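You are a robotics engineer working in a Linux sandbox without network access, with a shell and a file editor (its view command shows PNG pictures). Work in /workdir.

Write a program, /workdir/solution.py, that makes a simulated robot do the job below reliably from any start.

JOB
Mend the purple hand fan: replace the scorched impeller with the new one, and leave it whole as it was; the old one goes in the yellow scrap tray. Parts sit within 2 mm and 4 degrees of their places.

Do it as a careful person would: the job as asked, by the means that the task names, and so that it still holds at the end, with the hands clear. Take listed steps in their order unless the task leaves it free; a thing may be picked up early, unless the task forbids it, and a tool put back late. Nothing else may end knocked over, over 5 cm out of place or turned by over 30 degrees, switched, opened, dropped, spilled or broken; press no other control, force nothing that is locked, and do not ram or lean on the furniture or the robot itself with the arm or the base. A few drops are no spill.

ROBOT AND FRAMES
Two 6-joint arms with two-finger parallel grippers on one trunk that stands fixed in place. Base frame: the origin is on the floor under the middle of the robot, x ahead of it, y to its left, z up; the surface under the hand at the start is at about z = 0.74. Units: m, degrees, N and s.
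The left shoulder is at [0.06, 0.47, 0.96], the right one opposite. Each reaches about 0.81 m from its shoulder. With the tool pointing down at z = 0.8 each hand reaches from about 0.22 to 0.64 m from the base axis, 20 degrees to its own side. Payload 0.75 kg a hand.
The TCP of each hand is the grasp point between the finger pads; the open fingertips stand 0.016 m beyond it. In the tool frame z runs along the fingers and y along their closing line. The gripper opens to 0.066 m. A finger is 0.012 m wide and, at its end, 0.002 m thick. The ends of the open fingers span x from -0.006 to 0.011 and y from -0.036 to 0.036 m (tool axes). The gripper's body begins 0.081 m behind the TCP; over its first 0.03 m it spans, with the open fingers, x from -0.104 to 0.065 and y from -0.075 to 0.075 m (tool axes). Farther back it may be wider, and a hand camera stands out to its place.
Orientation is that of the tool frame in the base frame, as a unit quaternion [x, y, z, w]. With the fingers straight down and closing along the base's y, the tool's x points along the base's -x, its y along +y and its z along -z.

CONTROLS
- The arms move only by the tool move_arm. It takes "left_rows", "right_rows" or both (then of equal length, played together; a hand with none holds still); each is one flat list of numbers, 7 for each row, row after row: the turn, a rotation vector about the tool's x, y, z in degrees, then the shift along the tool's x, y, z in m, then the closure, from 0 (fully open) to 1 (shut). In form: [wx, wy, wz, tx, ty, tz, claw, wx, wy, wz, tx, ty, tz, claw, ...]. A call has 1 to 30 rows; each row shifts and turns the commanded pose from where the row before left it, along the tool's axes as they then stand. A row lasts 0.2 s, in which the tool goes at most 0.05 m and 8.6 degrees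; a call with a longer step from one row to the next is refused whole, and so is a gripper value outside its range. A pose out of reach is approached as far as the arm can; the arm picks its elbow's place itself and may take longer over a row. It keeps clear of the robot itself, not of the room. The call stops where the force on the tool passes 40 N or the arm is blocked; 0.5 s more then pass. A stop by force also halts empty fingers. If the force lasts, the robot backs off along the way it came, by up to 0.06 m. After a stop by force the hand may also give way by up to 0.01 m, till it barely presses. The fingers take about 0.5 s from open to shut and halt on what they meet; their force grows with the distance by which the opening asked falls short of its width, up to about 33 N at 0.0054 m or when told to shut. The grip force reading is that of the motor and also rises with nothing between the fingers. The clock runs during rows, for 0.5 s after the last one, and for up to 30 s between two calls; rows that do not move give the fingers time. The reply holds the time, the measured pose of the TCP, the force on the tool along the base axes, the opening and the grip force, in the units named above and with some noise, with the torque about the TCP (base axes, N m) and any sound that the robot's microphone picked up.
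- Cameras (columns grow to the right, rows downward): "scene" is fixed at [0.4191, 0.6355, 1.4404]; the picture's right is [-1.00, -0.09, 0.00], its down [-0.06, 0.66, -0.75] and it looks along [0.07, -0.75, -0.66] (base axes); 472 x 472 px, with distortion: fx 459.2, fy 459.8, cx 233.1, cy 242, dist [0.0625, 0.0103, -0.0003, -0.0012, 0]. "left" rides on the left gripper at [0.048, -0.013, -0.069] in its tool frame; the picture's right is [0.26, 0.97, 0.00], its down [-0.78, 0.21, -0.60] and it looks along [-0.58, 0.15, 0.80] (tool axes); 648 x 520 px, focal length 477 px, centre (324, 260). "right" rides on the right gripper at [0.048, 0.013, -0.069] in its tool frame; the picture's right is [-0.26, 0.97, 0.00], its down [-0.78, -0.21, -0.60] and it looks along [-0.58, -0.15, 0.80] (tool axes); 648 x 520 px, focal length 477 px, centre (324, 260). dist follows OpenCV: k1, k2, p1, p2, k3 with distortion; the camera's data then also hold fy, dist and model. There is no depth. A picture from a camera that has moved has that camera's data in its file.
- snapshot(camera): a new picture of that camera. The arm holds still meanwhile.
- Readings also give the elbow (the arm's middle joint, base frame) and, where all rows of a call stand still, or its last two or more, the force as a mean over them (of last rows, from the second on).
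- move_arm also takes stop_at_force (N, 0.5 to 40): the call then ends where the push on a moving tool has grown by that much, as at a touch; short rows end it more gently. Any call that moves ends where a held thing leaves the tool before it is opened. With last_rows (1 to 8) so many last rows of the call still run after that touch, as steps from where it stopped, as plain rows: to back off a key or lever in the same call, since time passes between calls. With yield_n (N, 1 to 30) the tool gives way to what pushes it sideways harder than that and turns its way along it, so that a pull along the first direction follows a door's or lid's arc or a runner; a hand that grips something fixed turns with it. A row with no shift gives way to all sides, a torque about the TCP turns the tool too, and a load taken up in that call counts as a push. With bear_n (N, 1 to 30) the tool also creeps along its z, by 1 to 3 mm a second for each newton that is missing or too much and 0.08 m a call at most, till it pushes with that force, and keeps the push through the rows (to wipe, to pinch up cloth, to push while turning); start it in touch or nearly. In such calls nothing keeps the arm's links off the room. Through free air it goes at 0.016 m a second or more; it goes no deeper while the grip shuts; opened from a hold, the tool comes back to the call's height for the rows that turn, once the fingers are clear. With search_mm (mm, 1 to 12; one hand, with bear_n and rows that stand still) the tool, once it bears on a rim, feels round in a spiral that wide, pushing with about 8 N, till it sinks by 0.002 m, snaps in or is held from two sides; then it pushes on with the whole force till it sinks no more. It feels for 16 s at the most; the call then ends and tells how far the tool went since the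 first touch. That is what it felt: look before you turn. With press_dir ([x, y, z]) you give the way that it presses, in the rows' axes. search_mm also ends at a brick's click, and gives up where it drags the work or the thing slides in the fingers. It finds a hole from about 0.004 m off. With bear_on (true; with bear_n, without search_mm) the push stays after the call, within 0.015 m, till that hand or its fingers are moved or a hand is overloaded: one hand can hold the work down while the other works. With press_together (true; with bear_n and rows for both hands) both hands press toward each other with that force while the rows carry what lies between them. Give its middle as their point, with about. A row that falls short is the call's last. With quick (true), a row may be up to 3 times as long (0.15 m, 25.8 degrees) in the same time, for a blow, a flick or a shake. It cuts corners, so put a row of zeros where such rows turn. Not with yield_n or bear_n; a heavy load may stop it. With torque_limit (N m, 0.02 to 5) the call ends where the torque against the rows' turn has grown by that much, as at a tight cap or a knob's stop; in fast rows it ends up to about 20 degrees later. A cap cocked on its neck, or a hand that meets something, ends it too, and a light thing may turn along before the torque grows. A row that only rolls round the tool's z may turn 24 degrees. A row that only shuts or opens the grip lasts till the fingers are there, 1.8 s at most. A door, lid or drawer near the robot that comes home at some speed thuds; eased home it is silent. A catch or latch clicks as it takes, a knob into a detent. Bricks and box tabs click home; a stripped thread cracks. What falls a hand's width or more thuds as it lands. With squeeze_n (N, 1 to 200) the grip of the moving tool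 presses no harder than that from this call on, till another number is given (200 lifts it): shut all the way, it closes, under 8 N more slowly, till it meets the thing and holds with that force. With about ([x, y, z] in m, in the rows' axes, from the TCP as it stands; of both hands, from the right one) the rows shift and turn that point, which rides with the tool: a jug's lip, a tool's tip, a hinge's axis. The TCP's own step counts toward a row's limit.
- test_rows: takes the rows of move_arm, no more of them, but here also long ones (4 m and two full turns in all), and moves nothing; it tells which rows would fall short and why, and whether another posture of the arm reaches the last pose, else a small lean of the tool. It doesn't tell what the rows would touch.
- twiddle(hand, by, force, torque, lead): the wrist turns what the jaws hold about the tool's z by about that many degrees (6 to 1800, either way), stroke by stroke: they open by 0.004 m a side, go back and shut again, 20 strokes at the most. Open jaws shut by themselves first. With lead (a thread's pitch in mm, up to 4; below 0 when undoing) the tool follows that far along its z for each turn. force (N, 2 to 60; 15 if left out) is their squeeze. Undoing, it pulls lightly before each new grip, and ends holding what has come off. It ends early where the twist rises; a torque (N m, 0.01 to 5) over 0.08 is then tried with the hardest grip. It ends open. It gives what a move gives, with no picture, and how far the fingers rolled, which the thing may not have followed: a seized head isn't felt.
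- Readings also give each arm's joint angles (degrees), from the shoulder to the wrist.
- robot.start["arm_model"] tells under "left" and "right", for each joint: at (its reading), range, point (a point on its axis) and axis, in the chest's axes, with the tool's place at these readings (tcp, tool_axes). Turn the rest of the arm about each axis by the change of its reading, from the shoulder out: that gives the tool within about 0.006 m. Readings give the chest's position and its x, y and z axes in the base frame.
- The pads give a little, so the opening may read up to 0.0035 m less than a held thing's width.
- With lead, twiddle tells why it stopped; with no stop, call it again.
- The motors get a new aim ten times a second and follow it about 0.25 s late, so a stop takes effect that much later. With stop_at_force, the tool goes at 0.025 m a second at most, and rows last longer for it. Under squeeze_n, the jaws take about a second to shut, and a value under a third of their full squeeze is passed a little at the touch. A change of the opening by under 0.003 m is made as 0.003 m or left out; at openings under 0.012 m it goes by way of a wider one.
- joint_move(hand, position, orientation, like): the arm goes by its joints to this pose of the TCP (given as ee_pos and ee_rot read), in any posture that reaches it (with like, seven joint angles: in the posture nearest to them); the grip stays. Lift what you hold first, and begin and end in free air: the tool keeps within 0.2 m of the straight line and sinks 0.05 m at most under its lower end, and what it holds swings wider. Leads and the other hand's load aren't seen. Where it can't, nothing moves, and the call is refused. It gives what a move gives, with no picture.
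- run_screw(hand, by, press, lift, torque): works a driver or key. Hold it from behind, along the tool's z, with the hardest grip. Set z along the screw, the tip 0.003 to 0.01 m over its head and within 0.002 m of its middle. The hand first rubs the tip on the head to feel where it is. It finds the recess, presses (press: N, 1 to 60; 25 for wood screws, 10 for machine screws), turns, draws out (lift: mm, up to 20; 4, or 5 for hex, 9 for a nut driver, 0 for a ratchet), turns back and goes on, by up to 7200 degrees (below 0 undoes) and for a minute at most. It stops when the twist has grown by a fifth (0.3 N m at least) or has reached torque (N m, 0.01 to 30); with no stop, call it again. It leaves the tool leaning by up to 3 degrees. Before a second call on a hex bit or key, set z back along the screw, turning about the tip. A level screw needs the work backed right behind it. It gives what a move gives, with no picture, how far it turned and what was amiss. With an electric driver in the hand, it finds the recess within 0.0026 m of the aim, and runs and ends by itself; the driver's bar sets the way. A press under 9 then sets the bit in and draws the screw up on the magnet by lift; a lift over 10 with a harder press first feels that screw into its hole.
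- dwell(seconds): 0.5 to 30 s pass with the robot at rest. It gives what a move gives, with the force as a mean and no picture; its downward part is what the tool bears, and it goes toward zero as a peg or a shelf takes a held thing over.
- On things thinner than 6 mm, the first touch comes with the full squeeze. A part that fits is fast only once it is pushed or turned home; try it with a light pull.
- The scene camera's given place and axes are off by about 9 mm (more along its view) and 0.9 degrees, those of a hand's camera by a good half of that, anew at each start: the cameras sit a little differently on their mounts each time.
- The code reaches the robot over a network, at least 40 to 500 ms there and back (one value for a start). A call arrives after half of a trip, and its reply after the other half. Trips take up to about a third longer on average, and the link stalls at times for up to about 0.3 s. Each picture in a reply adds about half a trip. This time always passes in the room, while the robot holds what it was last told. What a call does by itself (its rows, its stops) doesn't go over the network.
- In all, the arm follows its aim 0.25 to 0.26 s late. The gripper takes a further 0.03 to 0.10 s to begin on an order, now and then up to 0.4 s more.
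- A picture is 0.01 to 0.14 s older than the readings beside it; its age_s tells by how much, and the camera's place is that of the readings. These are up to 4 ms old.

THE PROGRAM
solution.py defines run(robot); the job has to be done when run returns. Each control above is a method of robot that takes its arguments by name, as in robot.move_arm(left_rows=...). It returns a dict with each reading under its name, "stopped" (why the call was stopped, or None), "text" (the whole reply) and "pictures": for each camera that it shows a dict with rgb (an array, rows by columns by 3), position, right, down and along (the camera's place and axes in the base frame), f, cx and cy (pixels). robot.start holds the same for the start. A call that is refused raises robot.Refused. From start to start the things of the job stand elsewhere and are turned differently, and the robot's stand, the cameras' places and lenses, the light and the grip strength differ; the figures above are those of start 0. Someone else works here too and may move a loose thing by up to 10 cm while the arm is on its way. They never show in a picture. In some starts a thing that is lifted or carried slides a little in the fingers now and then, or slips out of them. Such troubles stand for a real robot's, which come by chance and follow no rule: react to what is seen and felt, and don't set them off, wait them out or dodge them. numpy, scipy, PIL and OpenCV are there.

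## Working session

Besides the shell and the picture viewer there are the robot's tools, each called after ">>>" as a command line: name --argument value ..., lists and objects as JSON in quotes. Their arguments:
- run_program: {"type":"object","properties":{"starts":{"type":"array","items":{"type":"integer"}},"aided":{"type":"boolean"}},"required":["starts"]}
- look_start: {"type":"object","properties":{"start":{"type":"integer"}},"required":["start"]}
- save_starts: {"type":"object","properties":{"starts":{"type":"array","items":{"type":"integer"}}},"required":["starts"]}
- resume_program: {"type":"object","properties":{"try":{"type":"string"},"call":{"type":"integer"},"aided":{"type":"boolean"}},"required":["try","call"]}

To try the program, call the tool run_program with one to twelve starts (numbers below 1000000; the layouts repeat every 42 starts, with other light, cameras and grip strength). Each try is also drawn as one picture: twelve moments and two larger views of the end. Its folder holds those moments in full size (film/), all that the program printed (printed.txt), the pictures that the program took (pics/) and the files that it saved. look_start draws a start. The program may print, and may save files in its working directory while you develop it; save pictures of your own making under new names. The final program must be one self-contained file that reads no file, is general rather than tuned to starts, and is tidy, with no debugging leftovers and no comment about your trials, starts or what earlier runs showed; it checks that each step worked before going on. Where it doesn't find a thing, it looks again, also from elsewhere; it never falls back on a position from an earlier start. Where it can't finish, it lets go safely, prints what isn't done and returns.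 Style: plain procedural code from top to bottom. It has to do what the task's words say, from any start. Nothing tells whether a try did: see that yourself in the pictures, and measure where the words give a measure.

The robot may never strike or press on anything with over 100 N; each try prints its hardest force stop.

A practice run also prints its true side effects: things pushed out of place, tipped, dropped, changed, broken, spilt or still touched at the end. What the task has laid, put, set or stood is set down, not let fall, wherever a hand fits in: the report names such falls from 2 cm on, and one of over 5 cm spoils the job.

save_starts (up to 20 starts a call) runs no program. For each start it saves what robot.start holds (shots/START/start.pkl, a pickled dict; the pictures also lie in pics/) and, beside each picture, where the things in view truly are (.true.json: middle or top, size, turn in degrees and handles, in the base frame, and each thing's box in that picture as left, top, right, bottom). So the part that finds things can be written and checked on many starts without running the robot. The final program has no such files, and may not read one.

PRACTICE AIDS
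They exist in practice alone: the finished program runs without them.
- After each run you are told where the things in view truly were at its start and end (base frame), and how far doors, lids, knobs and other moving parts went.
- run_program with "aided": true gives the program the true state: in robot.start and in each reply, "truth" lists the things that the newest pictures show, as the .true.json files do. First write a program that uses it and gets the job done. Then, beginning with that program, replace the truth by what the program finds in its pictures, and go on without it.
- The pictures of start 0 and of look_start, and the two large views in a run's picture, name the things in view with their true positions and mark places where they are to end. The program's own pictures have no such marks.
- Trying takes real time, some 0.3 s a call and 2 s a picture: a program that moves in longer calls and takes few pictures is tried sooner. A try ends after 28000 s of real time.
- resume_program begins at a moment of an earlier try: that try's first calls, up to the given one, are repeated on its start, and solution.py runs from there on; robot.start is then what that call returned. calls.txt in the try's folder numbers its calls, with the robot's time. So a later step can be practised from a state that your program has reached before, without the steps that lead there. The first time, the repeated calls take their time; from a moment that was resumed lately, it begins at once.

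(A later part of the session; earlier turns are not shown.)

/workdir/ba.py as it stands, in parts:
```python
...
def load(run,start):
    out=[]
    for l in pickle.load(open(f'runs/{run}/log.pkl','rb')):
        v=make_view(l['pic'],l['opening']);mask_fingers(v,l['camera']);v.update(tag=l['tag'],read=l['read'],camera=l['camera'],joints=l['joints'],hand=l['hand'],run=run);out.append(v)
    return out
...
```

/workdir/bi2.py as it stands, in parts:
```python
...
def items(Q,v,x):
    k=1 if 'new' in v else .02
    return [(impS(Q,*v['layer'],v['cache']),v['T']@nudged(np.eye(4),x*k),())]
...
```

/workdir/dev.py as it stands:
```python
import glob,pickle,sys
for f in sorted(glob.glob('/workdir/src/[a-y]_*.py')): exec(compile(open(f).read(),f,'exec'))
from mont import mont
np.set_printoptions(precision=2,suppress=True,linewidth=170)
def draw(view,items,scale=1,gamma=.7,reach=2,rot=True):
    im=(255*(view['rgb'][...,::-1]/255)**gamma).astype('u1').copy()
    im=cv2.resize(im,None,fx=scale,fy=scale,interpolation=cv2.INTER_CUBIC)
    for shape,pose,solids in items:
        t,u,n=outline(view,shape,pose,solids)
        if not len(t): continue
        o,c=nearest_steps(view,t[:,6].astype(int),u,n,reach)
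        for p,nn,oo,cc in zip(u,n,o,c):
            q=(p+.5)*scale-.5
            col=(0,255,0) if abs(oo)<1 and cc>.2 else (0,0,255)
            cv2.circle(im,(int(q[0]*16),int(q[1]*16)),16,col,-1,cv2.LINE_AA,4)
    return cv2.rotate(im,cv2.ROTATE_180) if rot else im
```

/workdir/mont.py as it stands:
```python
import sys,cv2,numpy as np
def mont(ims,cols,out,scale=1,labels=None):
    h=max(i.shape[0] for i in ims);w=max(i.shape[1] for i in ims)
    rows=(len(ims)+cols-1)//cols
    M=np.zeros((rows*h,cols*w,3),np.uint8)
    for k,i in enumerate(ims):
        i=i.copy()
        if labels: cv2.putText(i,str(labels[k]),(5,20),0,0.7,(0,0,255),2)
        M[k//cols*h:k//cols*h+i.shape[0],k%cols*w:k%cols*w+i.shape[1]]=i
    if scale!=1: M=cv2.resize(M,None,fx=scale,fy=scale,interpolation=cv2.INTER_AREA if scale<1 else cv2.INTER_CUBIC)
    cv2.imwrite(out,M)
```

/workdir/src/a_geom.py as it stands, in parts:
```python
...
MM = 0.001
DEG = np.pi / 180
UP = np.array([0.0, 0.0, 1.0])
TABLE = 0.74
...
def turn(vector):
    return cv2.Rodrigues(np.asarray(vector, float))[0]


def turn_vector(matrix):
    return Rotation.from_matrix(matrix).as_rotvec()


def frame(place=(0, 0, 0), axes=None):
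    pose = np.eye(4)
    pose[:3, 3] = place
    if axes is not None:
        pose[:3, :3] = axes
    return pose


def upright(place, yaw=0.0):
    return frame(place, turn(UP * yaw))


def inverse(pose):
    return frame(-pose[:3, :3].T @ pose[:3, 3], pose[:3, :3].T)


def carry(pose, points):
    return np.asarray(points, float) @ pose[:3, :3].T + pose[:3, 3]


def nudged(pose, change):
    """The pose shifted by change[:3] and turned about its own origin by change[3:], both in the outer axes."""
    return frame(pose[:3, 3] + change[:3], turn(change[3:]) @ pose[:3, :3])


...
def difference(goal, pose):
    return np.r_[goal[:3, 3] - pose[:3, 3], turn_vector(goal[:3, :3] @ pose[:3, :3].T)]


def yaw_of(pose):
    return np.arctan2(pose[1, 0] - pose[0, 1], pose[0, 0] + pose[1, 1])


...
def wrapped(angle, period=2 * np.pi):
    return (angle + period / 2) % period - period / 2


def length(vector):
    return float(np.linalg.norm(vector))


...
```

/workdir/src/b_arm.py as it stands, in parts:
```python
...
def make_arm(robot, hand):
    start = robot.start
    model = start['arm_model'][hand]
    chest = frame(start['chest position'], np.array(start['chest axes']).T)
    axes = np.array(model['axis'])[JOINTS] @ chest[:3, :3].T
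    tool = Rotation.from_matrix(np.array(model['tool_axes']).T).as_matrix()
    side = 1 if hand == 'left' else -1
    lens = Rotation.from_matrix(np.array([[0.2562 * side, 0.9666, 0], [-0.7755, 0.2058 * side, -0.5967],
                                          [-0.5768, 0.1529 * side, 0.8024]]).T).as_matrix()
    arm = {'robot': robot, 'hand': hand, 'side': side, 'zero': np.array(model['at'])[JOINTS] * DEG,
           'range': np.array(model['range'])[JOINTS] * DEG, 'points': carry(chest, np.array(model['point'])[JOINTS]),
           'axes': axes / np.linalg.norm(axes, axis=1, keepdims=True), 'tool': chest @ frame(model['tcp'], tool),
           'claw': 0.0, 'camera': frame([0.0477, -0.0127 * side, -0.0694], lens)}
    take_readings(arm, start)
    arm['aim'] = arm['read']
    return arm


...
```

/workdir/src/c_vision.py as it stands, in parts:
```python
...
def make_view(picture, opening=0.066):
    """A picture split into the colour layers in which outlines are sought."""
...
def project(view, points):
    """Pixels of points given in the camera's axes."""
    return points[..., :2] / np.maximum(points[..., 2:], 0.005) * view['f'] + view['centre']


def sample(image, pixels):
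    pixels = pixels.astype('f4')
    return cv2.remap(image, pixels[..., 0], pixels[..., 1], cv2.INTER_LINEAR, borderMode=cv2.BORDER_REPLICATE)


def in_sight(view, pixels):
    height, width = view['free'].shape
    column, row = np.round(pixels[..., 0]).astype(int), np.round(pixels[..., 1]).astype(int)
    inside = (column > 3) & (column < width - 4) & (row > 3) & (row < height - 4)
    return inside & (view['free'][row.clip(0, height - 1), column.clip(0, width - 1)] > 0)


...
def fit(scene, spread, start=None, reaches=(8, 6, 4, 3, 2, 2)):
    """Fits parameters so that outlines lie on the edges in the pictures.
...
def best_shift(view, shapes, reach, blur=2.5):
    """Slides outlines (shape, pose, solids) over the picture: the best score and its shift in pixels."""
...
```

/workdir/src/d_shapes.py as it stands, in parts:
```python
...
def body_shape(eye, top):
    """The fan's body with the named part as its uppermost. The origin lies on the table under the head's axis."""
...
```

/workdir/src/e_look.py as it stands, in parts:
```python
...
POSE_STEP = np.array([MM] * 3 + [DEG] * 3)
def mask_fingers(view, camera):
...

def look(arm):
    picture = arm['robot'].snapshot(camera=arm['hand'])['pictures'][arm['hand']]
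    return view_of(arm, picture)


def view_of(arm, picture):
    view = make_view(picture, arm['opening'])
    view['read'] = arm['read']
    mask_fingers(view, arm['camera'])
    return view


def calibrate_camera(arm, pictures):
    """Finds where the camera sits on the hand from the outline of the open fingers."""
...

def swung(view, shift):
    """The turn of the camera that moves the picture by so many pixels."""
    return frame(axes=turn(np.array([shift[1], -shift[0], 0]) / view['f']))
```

View /workdir/v/a.png

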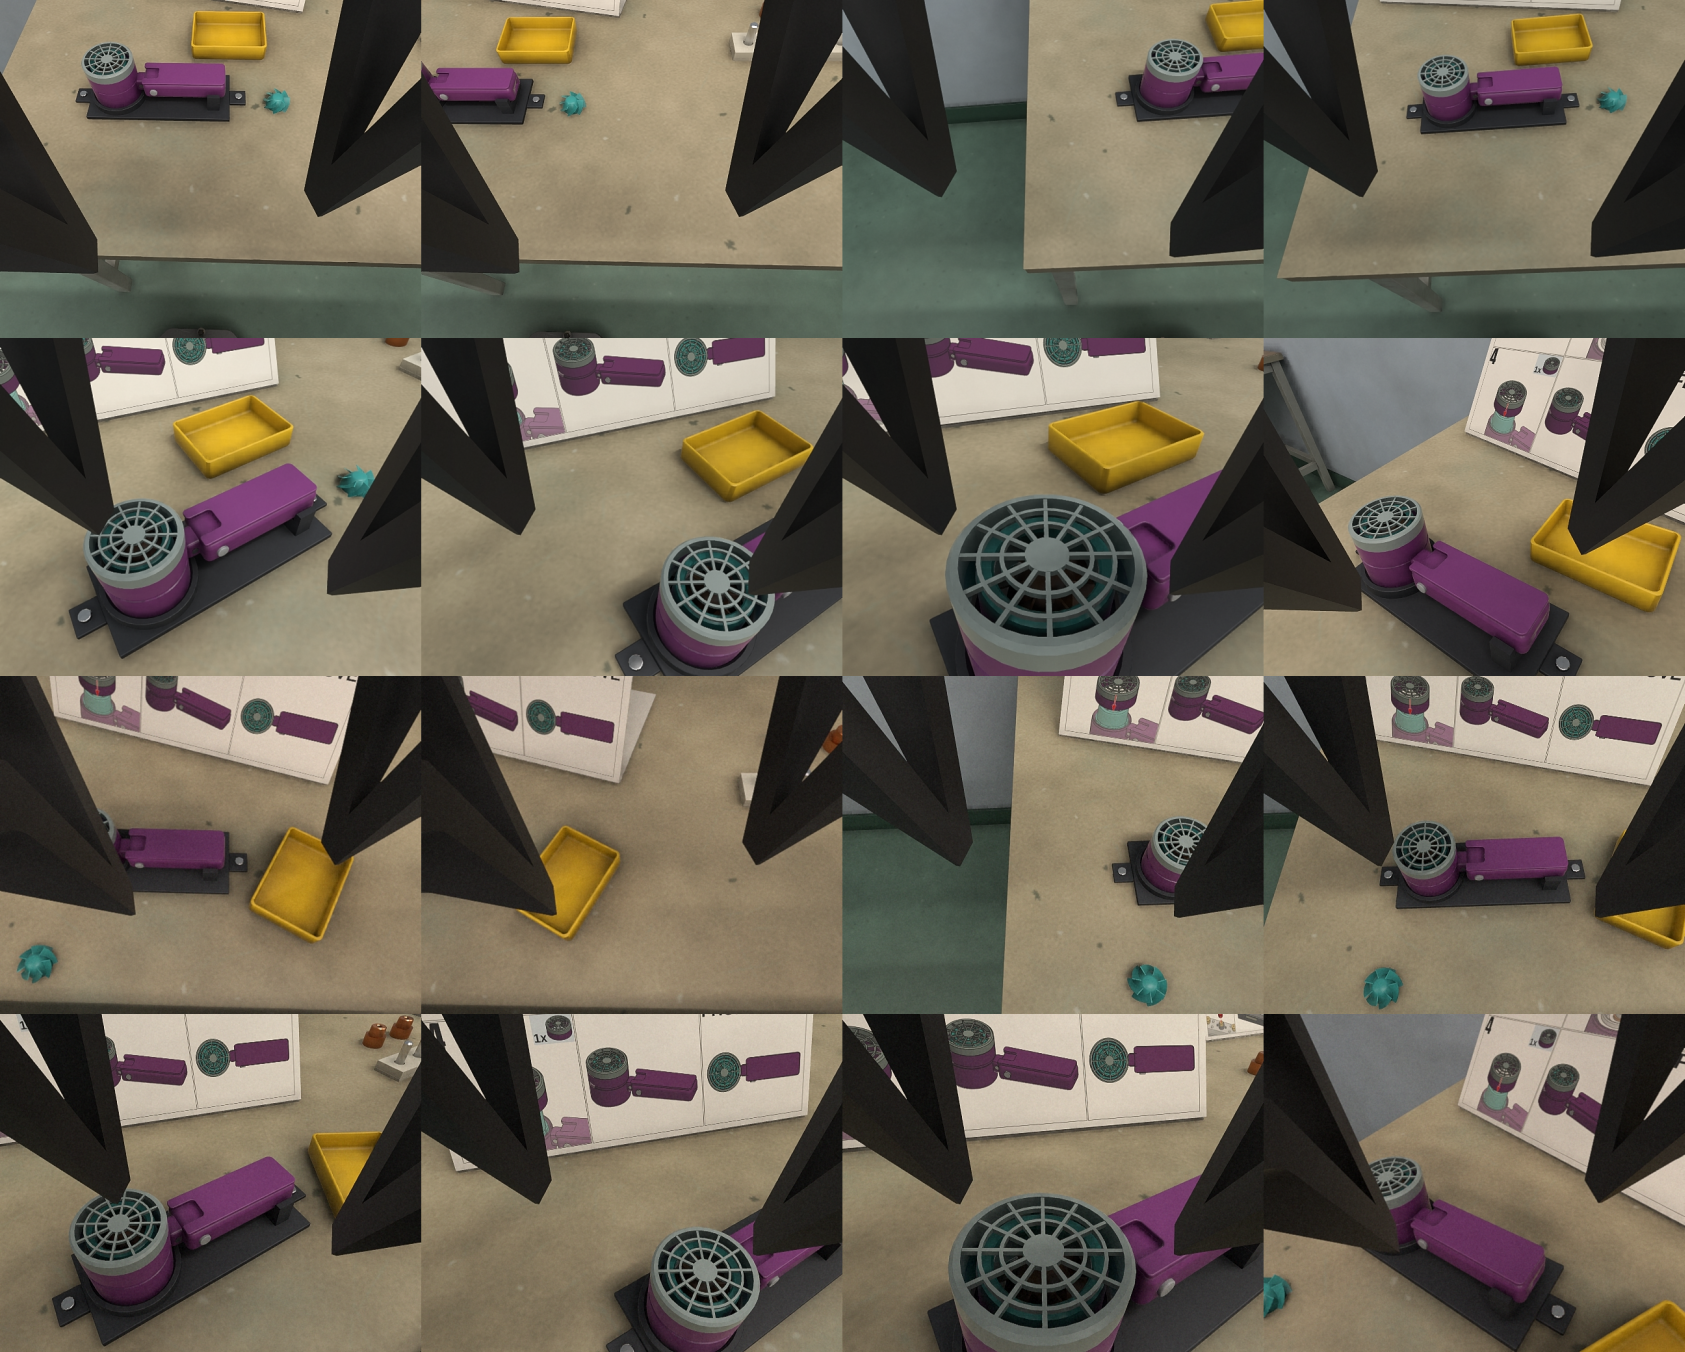

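```bash
cd /workdir; python3 - <<'E'
s=open('src/e_look.py').read()
s=s.replace('''def look(arm):
    picture = arm['robot'].snapshot(camera=arm['hand'])['pictures'][arm['hand']]
    return view_of(arm, picture)


def view_of(arm, picture):
    view = make_view(picture, arm['opening'])
    view['read'] = arm['read']
    mask_fingers(view, arm['camera'])
    return view
''','''def snapshot(arm):
    return arm['robot'].snapshot(camera=arm['hand'])['pictures'][arm['hand']]


def view_of(arm, picture, read):
    view = make_view(picture, arm['opening'])
    view.update(arm=arm, read=read)
    mask_fingers(view, arm['camera'])
    return view


def look(arm):
    return view_of(arm, snapshot(arm), arm['read'])


def camera_of(view):
    return nudged(view['read'], view['arm']['bias']) @ view['arm']['camera']


def on_level(view, pixels, height):
    """Where the rays of pixels meet a level plane so far above the table."""
    camera = camera_of(view)
    rays = np.c_[(np.reshape(pixels, (-1, 2)) - view['centre']) / view['f'], np.ones(np.size(pixels) // 2)] @ camera[:3, :3].T
    return camera[:3, 3] + rays * (TABLE + height - camera[2, 3]) / np.minimum(rays[:, 2:], -0.05)


def pixels_of(view, points):
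    return project(view, carry(inverse(camera_of(view)), points))
''')
s=s[:s.index('def swung')]+'''def swung(view, shift):
    """The turn of the camera that moves the picture by so many pixels."""
    return turn(np.array([shift[1], -shift[0], 0]) / view['f'])


GRID = np.dstack([*np.meshgrid(np.arange(0.15, 0.75, 0.005), np.arange(-0.5, 0.5, 0.005), indexing='ij'),
                  np.full((120, 200), TABLE)])


def table_colour(views):
    """The commonest colour in the middle of the work area."""
    colours = []
    for view in views:
        pixels = pixels_of(view, GRID[25:75, 50:150])
        colours.append(sample(view['rgb'], pixels)[in_sight(view, pixels)])
    return np.median(np.vstack(colours), axis=0)


def coloured(view, colour):
    """The pixels of a named colour, judged against the colour of the table."""
    red, green, blue = np.moveaxis((cv2.GaussianBlur(view['rgb'], (0, 0), 1.5) + 2) / view['arm']['table'], 2, 0)
    masks = {'purple': (blue > 1.7 * green) & (red > 1.3 * green) & (blue > 0.3),
             'teal': (green > 1.7 * red) & (blue > 2.1 * red) & (blue > 0.3),
             'yellow': (blue < 0.55 * green) & (red < 1.45 * green) & (green > 0.45),
             'brown': (red > 1.13 * green) & (blue < green) & (green < 0.62) & (green > 0.12),
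             'table': (np.abs(red / green - 1) < 0.1) & (np.abs(blue / green - 1) < 0.13) & (green > 0.55) & (green < 1.35)}
    return (masks[colour] & (view['free'] > 0)).astype('u1')


def patches(view, colour, height):
    """Patches of a colour that lie on the table: their points on a level plane and their area as seen (mm2)."""
    mask = cv2.morphologyEx(coloured(view, colour), cv2.MORPH_CLOSE, np.ones((7, 7), 'u1'))
    table, eye = coloured(view, 'table') > 0, camera_of(view)[:3, 3]
    count, labels, stats, _ = cv2.connectedComponentsWithStats(mask)
    found = []
    for k in range(1, count):
        if stats[k, cv2.CC_STAT_AREA] < 150:
            continue
        points = on_level(view, np.argwhere(labels == k)[::3, ::-1], height)
        scale = view['f'] * MM / length(points.mean(0) - eye)
        gap = cv2.distanceTransform((labels != k).astype('u1'), cv2.DIST_L2, 3) / scale
        around = (gap > 4) & (gap < 40) & (view['free'] > 0)
        if around.any() and table[around].mean() > 0.2:
            found.append((points, stats[k, cv2.CC_STAT_AREA] / scale ** 2))
    return found


def bare_table(views):
    """For each cell of the grid, how far (mm) the table is seen to be bare all round it."""
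    bare = np.zeros(GRID.shape[:2], 'u1')
    for view in views:
        pixels = pixels_of(view, GRID)
        mask = cv2.morphologyEx(coloured(view, 'table'), cv2.MORPH_CLOSE, np.ones((15, 15), 'u1'))
        bare |= (sample(mask, pixels) > 0) & in_sight(view, pixels)
    return cv2.distanceTransform(np.pad(bare, 1), cv2.DIST_L2, 5)[1:-1, 1:-1] * 5
'''
open('src/e_look.py','w').write(s)
s=open('src/b_arm.py').read()
s=s.replace("""'claw': 0.0, 'camera'""","""'claw': 0.0, 'bias': np.zeros(6), 'held': None, 'camera'""")
open('src/b_arm.py','w').write(s)
E
cat > src/f_find.py <<'E'


# ---------------------------------------------------------------- finding the things (sizes in mm)

IMPELLER = {'radius': 19, 'height': 14, 'seat': 44, 'folds': 7, 'grip': 3, 'width': 36, 'opening': 50, 'squeeze': 20,
            'area': (350, 1600)}
THINGS = {
    'cup': {'shape': cup_shape, 'colour': 'purple', 'radius': 31, 'height': 27.5, 'seat': 42, 'folds': 12, 'grip': 8,
            'width': 60.5, 'opening': 66, 'squeeze': 20, 'area': (100, 3500)},
    'duct': {'shape': duct_shape, 'colour': 'teal', 'radius': 27, 'height': 26, 'seat': 39, 'folds': 3, 'grip': 10,
             'width': 47, 'opening': 62, 'squeeze': 14, 'area': (800, 3500)},
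    'old impeller': dict(IMPELLER, shape=old_impeller_shape, colour='brown'),
    'new impeller': dict(IMPELLER, shape=new_impeller_shape, colour='teal'),
    'tray': {'shape': tray_shape, 'colour': 'yellow', 'radius': (55, 40), 'height': 25, 'folds': 2, 'area': (3000, 16000)},
}


def shape_of(name, place):
    return lambda eye: THINGS[name]['shape'](eye, place)


def solids_of(name, pose):
    """What a thing at this pose hides."""
    if name == 'duct':
        return [(pose, 23.6, 0, 25.5), (pose, 25.8, 0, 3)]
    return [(pose, THINGS[name]['radius'], 0, THINGS[name]['height'])]


def seat_of(job, name):
    return job['fixture'] @ job['body'] @ frame(UP * THINGS[name]['seat'] * MM)


def fan_outlines(view, fixture, body, top, offset):
    """Outlines of the uppermost part, the body and the fixture, from poses in the camera's axes."""
    held = view['arm']['held']
    solids = solids_of(held['name'], inverse(view['arm']['camera']) @ held['pose']) if held else []
    found = []
    if top:
        part = body @ nudged(frame(UP * THINGS[top]['seat'] * MM), offset)
        found = [(shape_of(top, 'fan'), part, solids)]
        solids = solids + [(pose, 0.98 * size, low, high) for pose, size, low, high in solids_of(top, part)]
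    handle = (body @ frame([0, -0.092, 0]), (18, 53), 23, 46)
    return [(fixture_shape, fixture, solids + [handle, (body, 30, 5, 41)]),
            (lambda eye: body_shape(eye, top), body, solids + [(body, 27.5, 5, 33)])] + found


def fit_fan(job, view, top, doubt, reach, play=0.3):
    """Fits the camera's pose (doubt in mm and degrees), the body's place in the fixture and the offset of the top part."""
    camera = camera_of(view)

    def outlines(x):
        fixture = inverse(nudged(camera, x[:6])) @ job['fixture']
        return fan_outlines(view, fixture, fixture @ upright([x[6], x[7], 0], x[8]) @ job['body'], top, x[9:])

    start = np.zeros(15)
    if reach:
        start[3:6] = camera[:3, :3] @ turn_vector(swung(view, best_shift(view, outlines(start), reach)[1]))
    spread = np.r_[POSE_STEP * np.repeat(doubt, 3), MM, MM, 0.5 * DEG, POSE_STEP * play * [1, 1, 1, 2, 2, 4]]
    result = fit(lambda x: [(view, *item) for item in outlines(x)], spread, start, (10, 8, 6, 4, 3, 2, 2))
    x = result['x']
    tool = nudged(camera, x[:6]) @ inverse(view['arm']['camera'])
    return dict(result, bias=difference(tool, view['read']), body=upright([x[6], x[7], 0], x[8]) @ job['body'], offset=x[9:])


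def spot_fan(job, views):
    """Looks for the whole fan among the purple patches and notes where its fixture roughly is."""
    best, fixture = 0, None
    for view in views:
        for points, area in patches(view, 'purple', 0.035):
            middle = points.mean(0)
            along = np.linalg.svd(points - middle, full_matrices=False)[2][0]
            for way in (along, -along) if 2500 < area < 16000 else ():
                head = middle + way * (np.percentile((points - middle) @ way, 99) - 0.031)
                job['fixture'] = upright([*head[:2], TABLE], np.arctan2(-way[0], way[1]))
                result = fit_fan(job, view, 'cup', (15, 6), 40)
                if min(result['share']) > 0.4 and sum(result['count']) > best:
                    best = sum(result['count'])
                    seen = view['read'] @ inverse(nudged(view['read'], result['bias'])) @ job['fixture']
                    place = on_level(view, pixels_of(view, seen[:3, 3]), 0)[0]
                    fixture = upright(place, yaw_of(seen))
    job['fixture'] = fixture
    return fixture is not None


def match_thing(view, name, guess, reach, solids=()):
    """Fits a thing that stands on the table near the guess (reach in m): its pose and how well it fits."""
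    to_camera, shape = inverse(camera_of(view)), shape_of(name, 'table')
    solids = [(to_camera @ pose, *sizes) for pose, *sizes in solids]
    height, period = THINGS[name]['height'] * MM / 2, 2 * np.pi / THINGS[name]['folds']
    middle = carry(guess, UP * height)
    reach = min(reach * view['f'] / length(carry(to_camera, middle)), 110)
    trials = []
    for yaw in np.linspace(-period / 2, period / 2, max(4, int(period / (12 * DEG))), endpoint=False):
        pose = guess @ upright([0, 0, 0], yaw)
        score, shift = best_shift(view, [(shape, to_camera @ pose, solids)], reach, max(2.5, reach / 20))
        trials.append((score, frame(on_level(view, pixels_of(view, middle) + shift, middle[2] - TABLE)[0] - middle) @ pose))
    best = (0, 0.0, guess)
    for _, pose in sorted(trials, key=lambda trial: -trial[0])[:3]:
        result = fit(lambda x: [(view, shape, to_camera @ nudged(pose, x), solids)], POSE_STEP * [8, 8, 5, 1.5, 1.5, 10],
                     None, (12, 8, 6, 4, 3, 2, 2))
        if result['count'][0] > best[0]:
            best = (result['count'][0], result['share'][0], nudged(pose, result['x']))
    count, share, pose = best
    turned = yaw_of(pose) - yaw_of(guess)
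    return pose @ upright([0, 0, 0], wrapped(turned, period) - turned), share if count >= 25 else 0.0


def spot_thing(job, views, name):
    """Looks for a loose thing among the patches of its colour. Gives its pose, or None."""
    thing, last = THINGS[name], job['places'].get(name)
    taken = [pose for other, pose in job['places'].items() if other != name and other != 'tray']
    best, found = 0.55, None
    for view in views:
        for points, area in patches(view, thing['colour'], thing['height'] * MM / 2):
            place = np.r_[points.mean(0)[:2], TABLE]
            if thing['area'][0] < area < thing['area'][1] and length(place - job['fixture'][:3, 3]) > 0.04:
                pose, share = match_thing(view, name, upright(place, 0 if last is None else yaw_of(last)), 0.035)
                if share > best and all(length((pose - other)[:2, 3]) > 0.025 for other in taken):
                    best, found = share, pose
    return found
E
cat >> dev.py <<'E'
class Rob: pass
def fake(start):
    r=Rob();r.start=pickle.load(open(f'/workdir/shots/{start%42}/start.pkl','rb'));return {h:make_arm(r,h) for h in('left','right')}
E
cat > t7.py <<'E'
from dev import *
import time
ims=[]
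for s in(1,4,7,9,11,24,25,29):
    L=pickle.load(open(f'runs/011_start{s}/log.pkl','rb'));A=fake(s);t0=time.time()
    T={t['name']:t for l in L for t in l['truth'] if 'centre' in t}
    for h,a in A.items(): assert calibrate_camera(a,[l['pic'] for l in L if l['hand']==h][:2]+[a['robot'].start['pictures'][h]])
    V=[view_of(A[l['hand']],l['pic'],l['read']) for l in L];sv=V[:4]
    for h,a in A.items(): a['table']=table_colour([v for v in sv if v['arm'] is a])
    job=dict(body=np.eye(4),places={})
    ok=spot_fan(job,sv);c=np.r_[T['rear cup']['centre'][:2],.74]
    print(s,A['left']['table'],'fan',ok and (job['fixture'][:3,3]-c)/MM,ok and yaw_of(job['fixture'])/DEG,round(time.time()-t0,1))
    job['fixture']=upright(c)
    for v in V[4:]:
        r=fit_fan(job,v,'cup',(10,5),60);v['arm']['bias']=r['bias'];print('  ',r['bias']/POSE_STEP,r['body'][:2,3]/MM,r['offset']/POSE_STEP,np.array(r['share']),r['count'])
    for n,tn in(('tray','yellow scrap tray'),('new impeller','new impeller'),('duct',0),('cup',0),('old impeller',0)):
        p=spot_thing(job,sv,n)
        if p is not None: job['places'][n]=p
        if tn or p is not None: print('  ',n,None if p is None else ((p[:3,3]-np.r_[T[tn]['centre'][:2],.74])/MM,wrapped(yaw_of(p)/DEG-T[tn]['yaw']-90*(n!='tray'),360/THINGS[n]['folds'])) if tn else p[:3,3])
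    b=bare_table(sv);ims.append(cv2.resize(cv2.applyColorMap((b*3).clip(0,255).astype('u1'),2)[::-1,::-1],None,fx=2,fy=2,interpolation=0))
mont(ims,4,'v/a.png')
E
python3 t7.py
```

```text
1 [159.57 148.81 115.31] fan False False 1.9
   [ 0.48 -3.5  -1.32  1.65 -3.22  2.78] [-0.43  0.12] [-0.05 -0.    0.01  0.07  0.23 -0.01] [0.88 0.92 0.95] [66, 45, 128]
   [ 0.12 -2.69 -1.69  2.37 -3.08  2.96] [-0.39  0.5 ] [-0.04  0.    0.03  0.08  0.05  0.15] [1.   0.85 0.89] [27, 11, 93]
   [-2.21 -5.29 -1.18  1.54 -2.12  2.03] [-0.36  0.03] [-0.01  0.   -0.03  0.12  0.06  0.04] [1.   0.85 0.93] [10, 11, 113]
   [-1.32  4.64 -0.25  0.45 -0.43  0.35] [-1.01  2.58] [-0.08  0.18  0.07 -0.36  0.06  0.05] [0.92 0.71 0.99] [34, 27, 93]
   tray (array([-43.87, -11.67,   7.77]), np.float64(-1.979929434169037))
   new impeller (array([3.62, 2.72, 1.03]), np.float64(0.15750967591663567))
4 [138.34 130.12 106.95] fan False False 2.2
   [ 1.92  3.64 -0.45  3.16 -0.34 -1.57] [-0.46  0.13] [-0.05 -0.02  0.06  0.16  0.09  0.06] [0.86 0.94 0.94] [71, 46, 112]
   [ 0.78  3.32 -1.41  3.01  0.06 -1.45] [-0.27  0.49] [-0.07  0.   -0.02  0.19  0.11 -0.03] [1.   1.   0.92] [54, 14, 116]
   [ 0.21  1.74 -3.73  3.34  0.17 -2.05] [-0.25  0.05] [-0.02 -0.    0.01  0.08  0.09  0.04] [1.   1.   0.94] [19, 27, 125]
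   [-1.39  5.86  2.81  1.73 -0.21  1.29] [-0.57  2.83] [-0.06  0.22  0.11 -0.26 -0.05 -0.06] [0.83 0.82 0.99] [38, 36, 132]
   tray (array([59.24,  2.29,  1.09]), np.float64(0.5044166833725257))
   new impeller (array([ 5.38, -0.99,  2.23]), np.float64(0.6855102704760654))
7 [171.13 167.8  151.05] fan False False 1.8
   [-2.18 -3.61  1.08 -0.19 -1.9   0.38] [-0.69  0.24] [-0.02 -0.03  0.03  0.06  0.18 -0.05] [0.85 0.94 0.94] [71, 46, 120]
   [-1.68 -2.01  0.22  0.06 -1.98  0.39] [-0.57  0.67] [-0.02 -0.02  0.02  0.23  0.18  0.06] [0.98 0.93 0.91] [46, 25, 118]
   [-2.52 -4.68  0.77 -0.14 -1.43  0.06] [-0.44  0.16] [-0.02 -0.02 -0.01  0.05  0.07 -0.02] [0.89 0.94 0.93] [25, 30, 124]
   [-1.49  4.26  2.36  1.64  1.47 -3.88] [-0.86  2.73] [-0.05  0.15  0.07 -0.36  0.   -0.18] [0.88 0.84 0.96] [50, 32, 103]
   tray (array([-29.74,   7.22,  16.8 ]), np.float64(-0.8078305754057169))
   new impeller (array([-3.55, -6.03, -2.4 ]), np.float64(-0.2278424816429876))
9 [131.66 123.61 100.69] fan False False 1.9
   [ 3.28  2.17 -0.05  2.83 -1.37 -2.47] [-0.41  0.1 ] [-0.03  0.02  0.05  0.04  0.12 -0.02] [0.85 0.94 0.93] [67, 46, 110]
   [ 2.34  1.61 -0.75  3.12 -0.84 -2.33] [-0.12  0.31] [ 0.    0.02 -0.02  0.24  0.07  0.04] [1.  1.  0.9] [39, 15, 103]
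   [ 0.95  0.07 -1.53  3.11 -1.21 -2.92] [-0.31  0.04] [ 0.    0.   -0.03  0.11  0.05  0.01] [1.   1.   0.92] [11, 15, 110]
   [-0.06  1.47 -0.19 -0.52  0.88  1.96] [-0.74  2.9 ] [-0.03  0.18  0.08 -0.36 -0.12 -0.11] [0.9  0.82 0.99] [55, 31, 132]
   tray (array([-6.26, -0.28, 20.2 ]), np.float64(-1.0027996440170455))
   new impeller (array([ 1.48,  0.67, -0.77]), np.float64(-0.6011576692508598))
11 [154.64 140.29 108.  ] fan False False 1.7
   [-4.11 -2.97 -0.25 -1.53 -0.38  1.33] [-0.66  0.29] [-0.02 -0.04  0.03  0.25  0.13  0.26] [0.86 0.92 0.92] [70, 45, 99]
   [-3.23 -1.54 -0.32 -1.8  -0.99  1.44] [-0.63  0.72] [-0.03 -0.09  0.05  0.29  0.14  0.03] [0.98 0.9  0.89] [48, 18, 112]
   [-1.74 -1.5   0.55 -1.53 -0.59  1.52] [-0.53  0.19] [-0.   -0.02 -0.03  0.1   0.07 -0.1 ] [1.   0.93 0.92] [20, 25, 131]
   [-1.67  4.41  0.27  1.75  1.18 -2.45] [-0.89  2.5 ] [-0.11  0.2   0.07 -0.44 -0.04 -0.16] [0.89 0.71 0.99] [55, 27, 124]
   tray (array([ 5.48,  4.29, 21.27]), np.float64(0.01606634425122877))
   new impeller (array([ 1.28,  5.77, -0.18]), np.float64(-0.2368580281620254))
24 [143.96 130.67 103.41] fan [-2.87  9.09  0.  ] 1.3022753011748445 1.7
   [-3.45 -4.92  1.42 -0.72 -0.89 -1.56] [-0.5   0.09] [-0.04 -0.03  0.05  0.04  0.08 -0.04] [0.88 0.94 0.96] [73, 46, 115]
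   [-2.29 -4.09  0.75 -0.36 -1.25 -1.55] [-0.34  0.45] [-0.05 -0.03 -0.02  0.2  -0.06  0.24] [1.   0.92 0.89] [47, 22, 127]
   [-2.69 -6.22  1.12 -0.34 -0.96 -1.77] [-0.24 -0.04] [-0.02 -0.01 -0.03  0.14  0.03  0.13] [0.95 0.93 0.93] [18, 25, 118]
   [-0.77  0.64  0.76  0.16  1.2   0.47] [-1.08  2.68] [-0.09  0.18  0.07 -0.47 -0.01  0.01] [0.95 0.79 0.99] [54, 30, 79]
   tray (array([-9.33,  4.78, 22.99]), np.float64(-1.5637635364009554))
   new impeller (array([ 7.42,  0.61, -6.68]), np.float64(-0.9958361844548804))
25 [226.56 205.8  172.02] fan False False 1.8
   [ 2.54  5.65 -1.36  2.98 -0.29 -4.67] [-0.54  0.18] [-0.05 -0.02  0.04  0.01  0.15 -0.06] [0.83 0.92 0.95] [64, 45, 133]
   [ 1.93  5.09 -1.58  2.78  0.17 -4.73] [-0.18  0.57] [-0.05 -0.02 -0.01  0.15  0.05  0.01] [1.   1.   0.91] [34, 12, 88]
   [ 1.32  4.29 -2.48  3.4  -0.37 -5.  ] [-0.24  0.16] [-0.03  0.01 -0.    0.01  0.09 -0.02] [1.   1.   0.91] [12, 12, 120]
   [ 0.04 -0.26 -6.52 -3.02 -1.28  5.  ] [-0.3   1.35] [-0.05  0.1   0.    0.26 -0.03 -0.91] [0.37 0.18 0.91] [23, 8, 122]
   tray (array([-5.46,  3.11, 16.83]), np.float64(-0.42678774323434254))
   new impeller (array([-3.86,  1.62, -0.59]), np.float64(-1.4773391066018036))
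29 [156.87 162.4  148.03] fan False False 1.8
   [ 3.74  4.31 -5.42  3.41 -2.05  0.02] [-0.52  0.13] [-0.02  0.02  0.04  0.14  0.19 -0.  ] [0.9  0.94 0.94] [66, 46, 116]
   [ 2.16  4.58 -4.84  3.38 -1.53 -0.14] [-0.39  0.61] [-0.06 -0.06  0.04  0.19  0.07  0.06] [1.   0.93 0.9 ] [44, 13, 91]
   [ 2.36  3.84 -5.98  3.47 -1.43 -0.66] [-0.32  0.1 ] [ 0.02  0.01  0.    0.07  0.02 -0.04] [1.   0.86 0.95] [18, 18, 126]
   [-1.74  0.46  1.54  1.66  2.82 -0.93] [-0.96  2.57] [-0.12  0.2   0.06 -0.42 -0.08 -0.11] [0.88 0.71 0.99] [52, 27, 121]
   tray None
   new impeller (array([-4.  , -0.31, -3.79]), np.float64(-0.2101247620803619))
```

View /workdir/v/a.png

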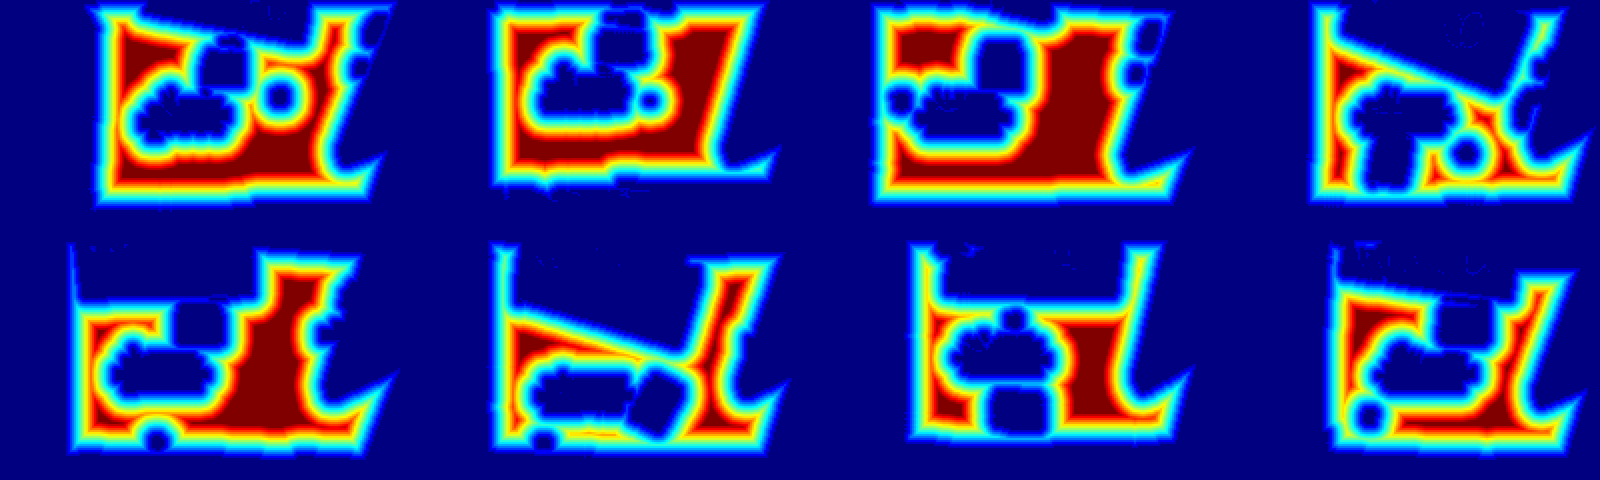

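```bash
cd /workdir; cat >> dev.py <<'E'
def survey_data(s,run='011'):
    L=pickle.load(open(f'/workdir/runs/{run}_start{s}/log.pkl','rb'));A=fake(s)
    T={t['name']:t for l in L for t in l['truth'] if 'centre' in t}
    for h,a in A.items(): assert calibrate_camera(a,[l['pic'] for l in L if l['hand']==h][:2]+[a['robot'].start['pictures'][h]])
    V=[view_of(A[l['hand']],l['pic'],l['read']) for l in L]
    for h,a in A.items(): a['table']=table_colour([v for v in V[:4] if v['arm'] is a])
    return A,V,T
def fan_items(job,v,r,top):
    fx=inverse(nudged(v['read'],r['bias'])@v['arm']['camera'])@job['fixture']
    return fan_outlines(v,fx,fx@r['body'],top,r['offset'])
E
cat > t7.py <<'E'
from dev import *
A,V,T=survey_data(4);c=np.r_[T['rear cup']['centre'][:2],.74]
for v in V[:4]:
    for p,area in patches(v,'purple',.035): print(v['arm']['hand'],p.mean(0)/MM,area)
job=dict(body=np.eye(4),places={},fixture=upright(c));ims=[]
tray=upright(np.r_[T['yellow scrap tray']['centre'][:2],.74],-90*DEG)
for v in (V[0],V[4],V[7]):
    r=fit_fan(job,v,'cup',(10,5),60);v['arm']['bias']=r['bias'];print(r['share'])
    ims.append(draw(v,fan_items(job,v,r,'cup')+[(shape_of('tray',0),inverse(camera_of(v))@tray,())],1.5))
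ims.append(cv2.resize(np.dstack([coloured(V[0],k)*255 for k in('purple','table','yellow')])[::-1,::-1],None,fx=1.5,fy=1.5))
mont(ims,2,'v/a.png')
E
python3 t7.py
```

```text
right [505.61   7.81 775.  ] 6821.583394370214
right [506.33 -22.95 775.  ] 5591.360125056349
left [504.58  38.8  775.  ] 6415.060835509907
left [484.86  15.76 775.  ] 6408.642094665819
[np.float64(0.7912087912087912), np.float64(0.7954545454545454), np.float64(0.9850746268656716)]
[np.float64(0.8554216867469879), np.float64(0.9387755102040817), np.float64(0.9411764705882353)]
[np.float64(0.8260869565217391), np.float64(0.8181818181818182), np.float64(0.9850746268656716)]
```

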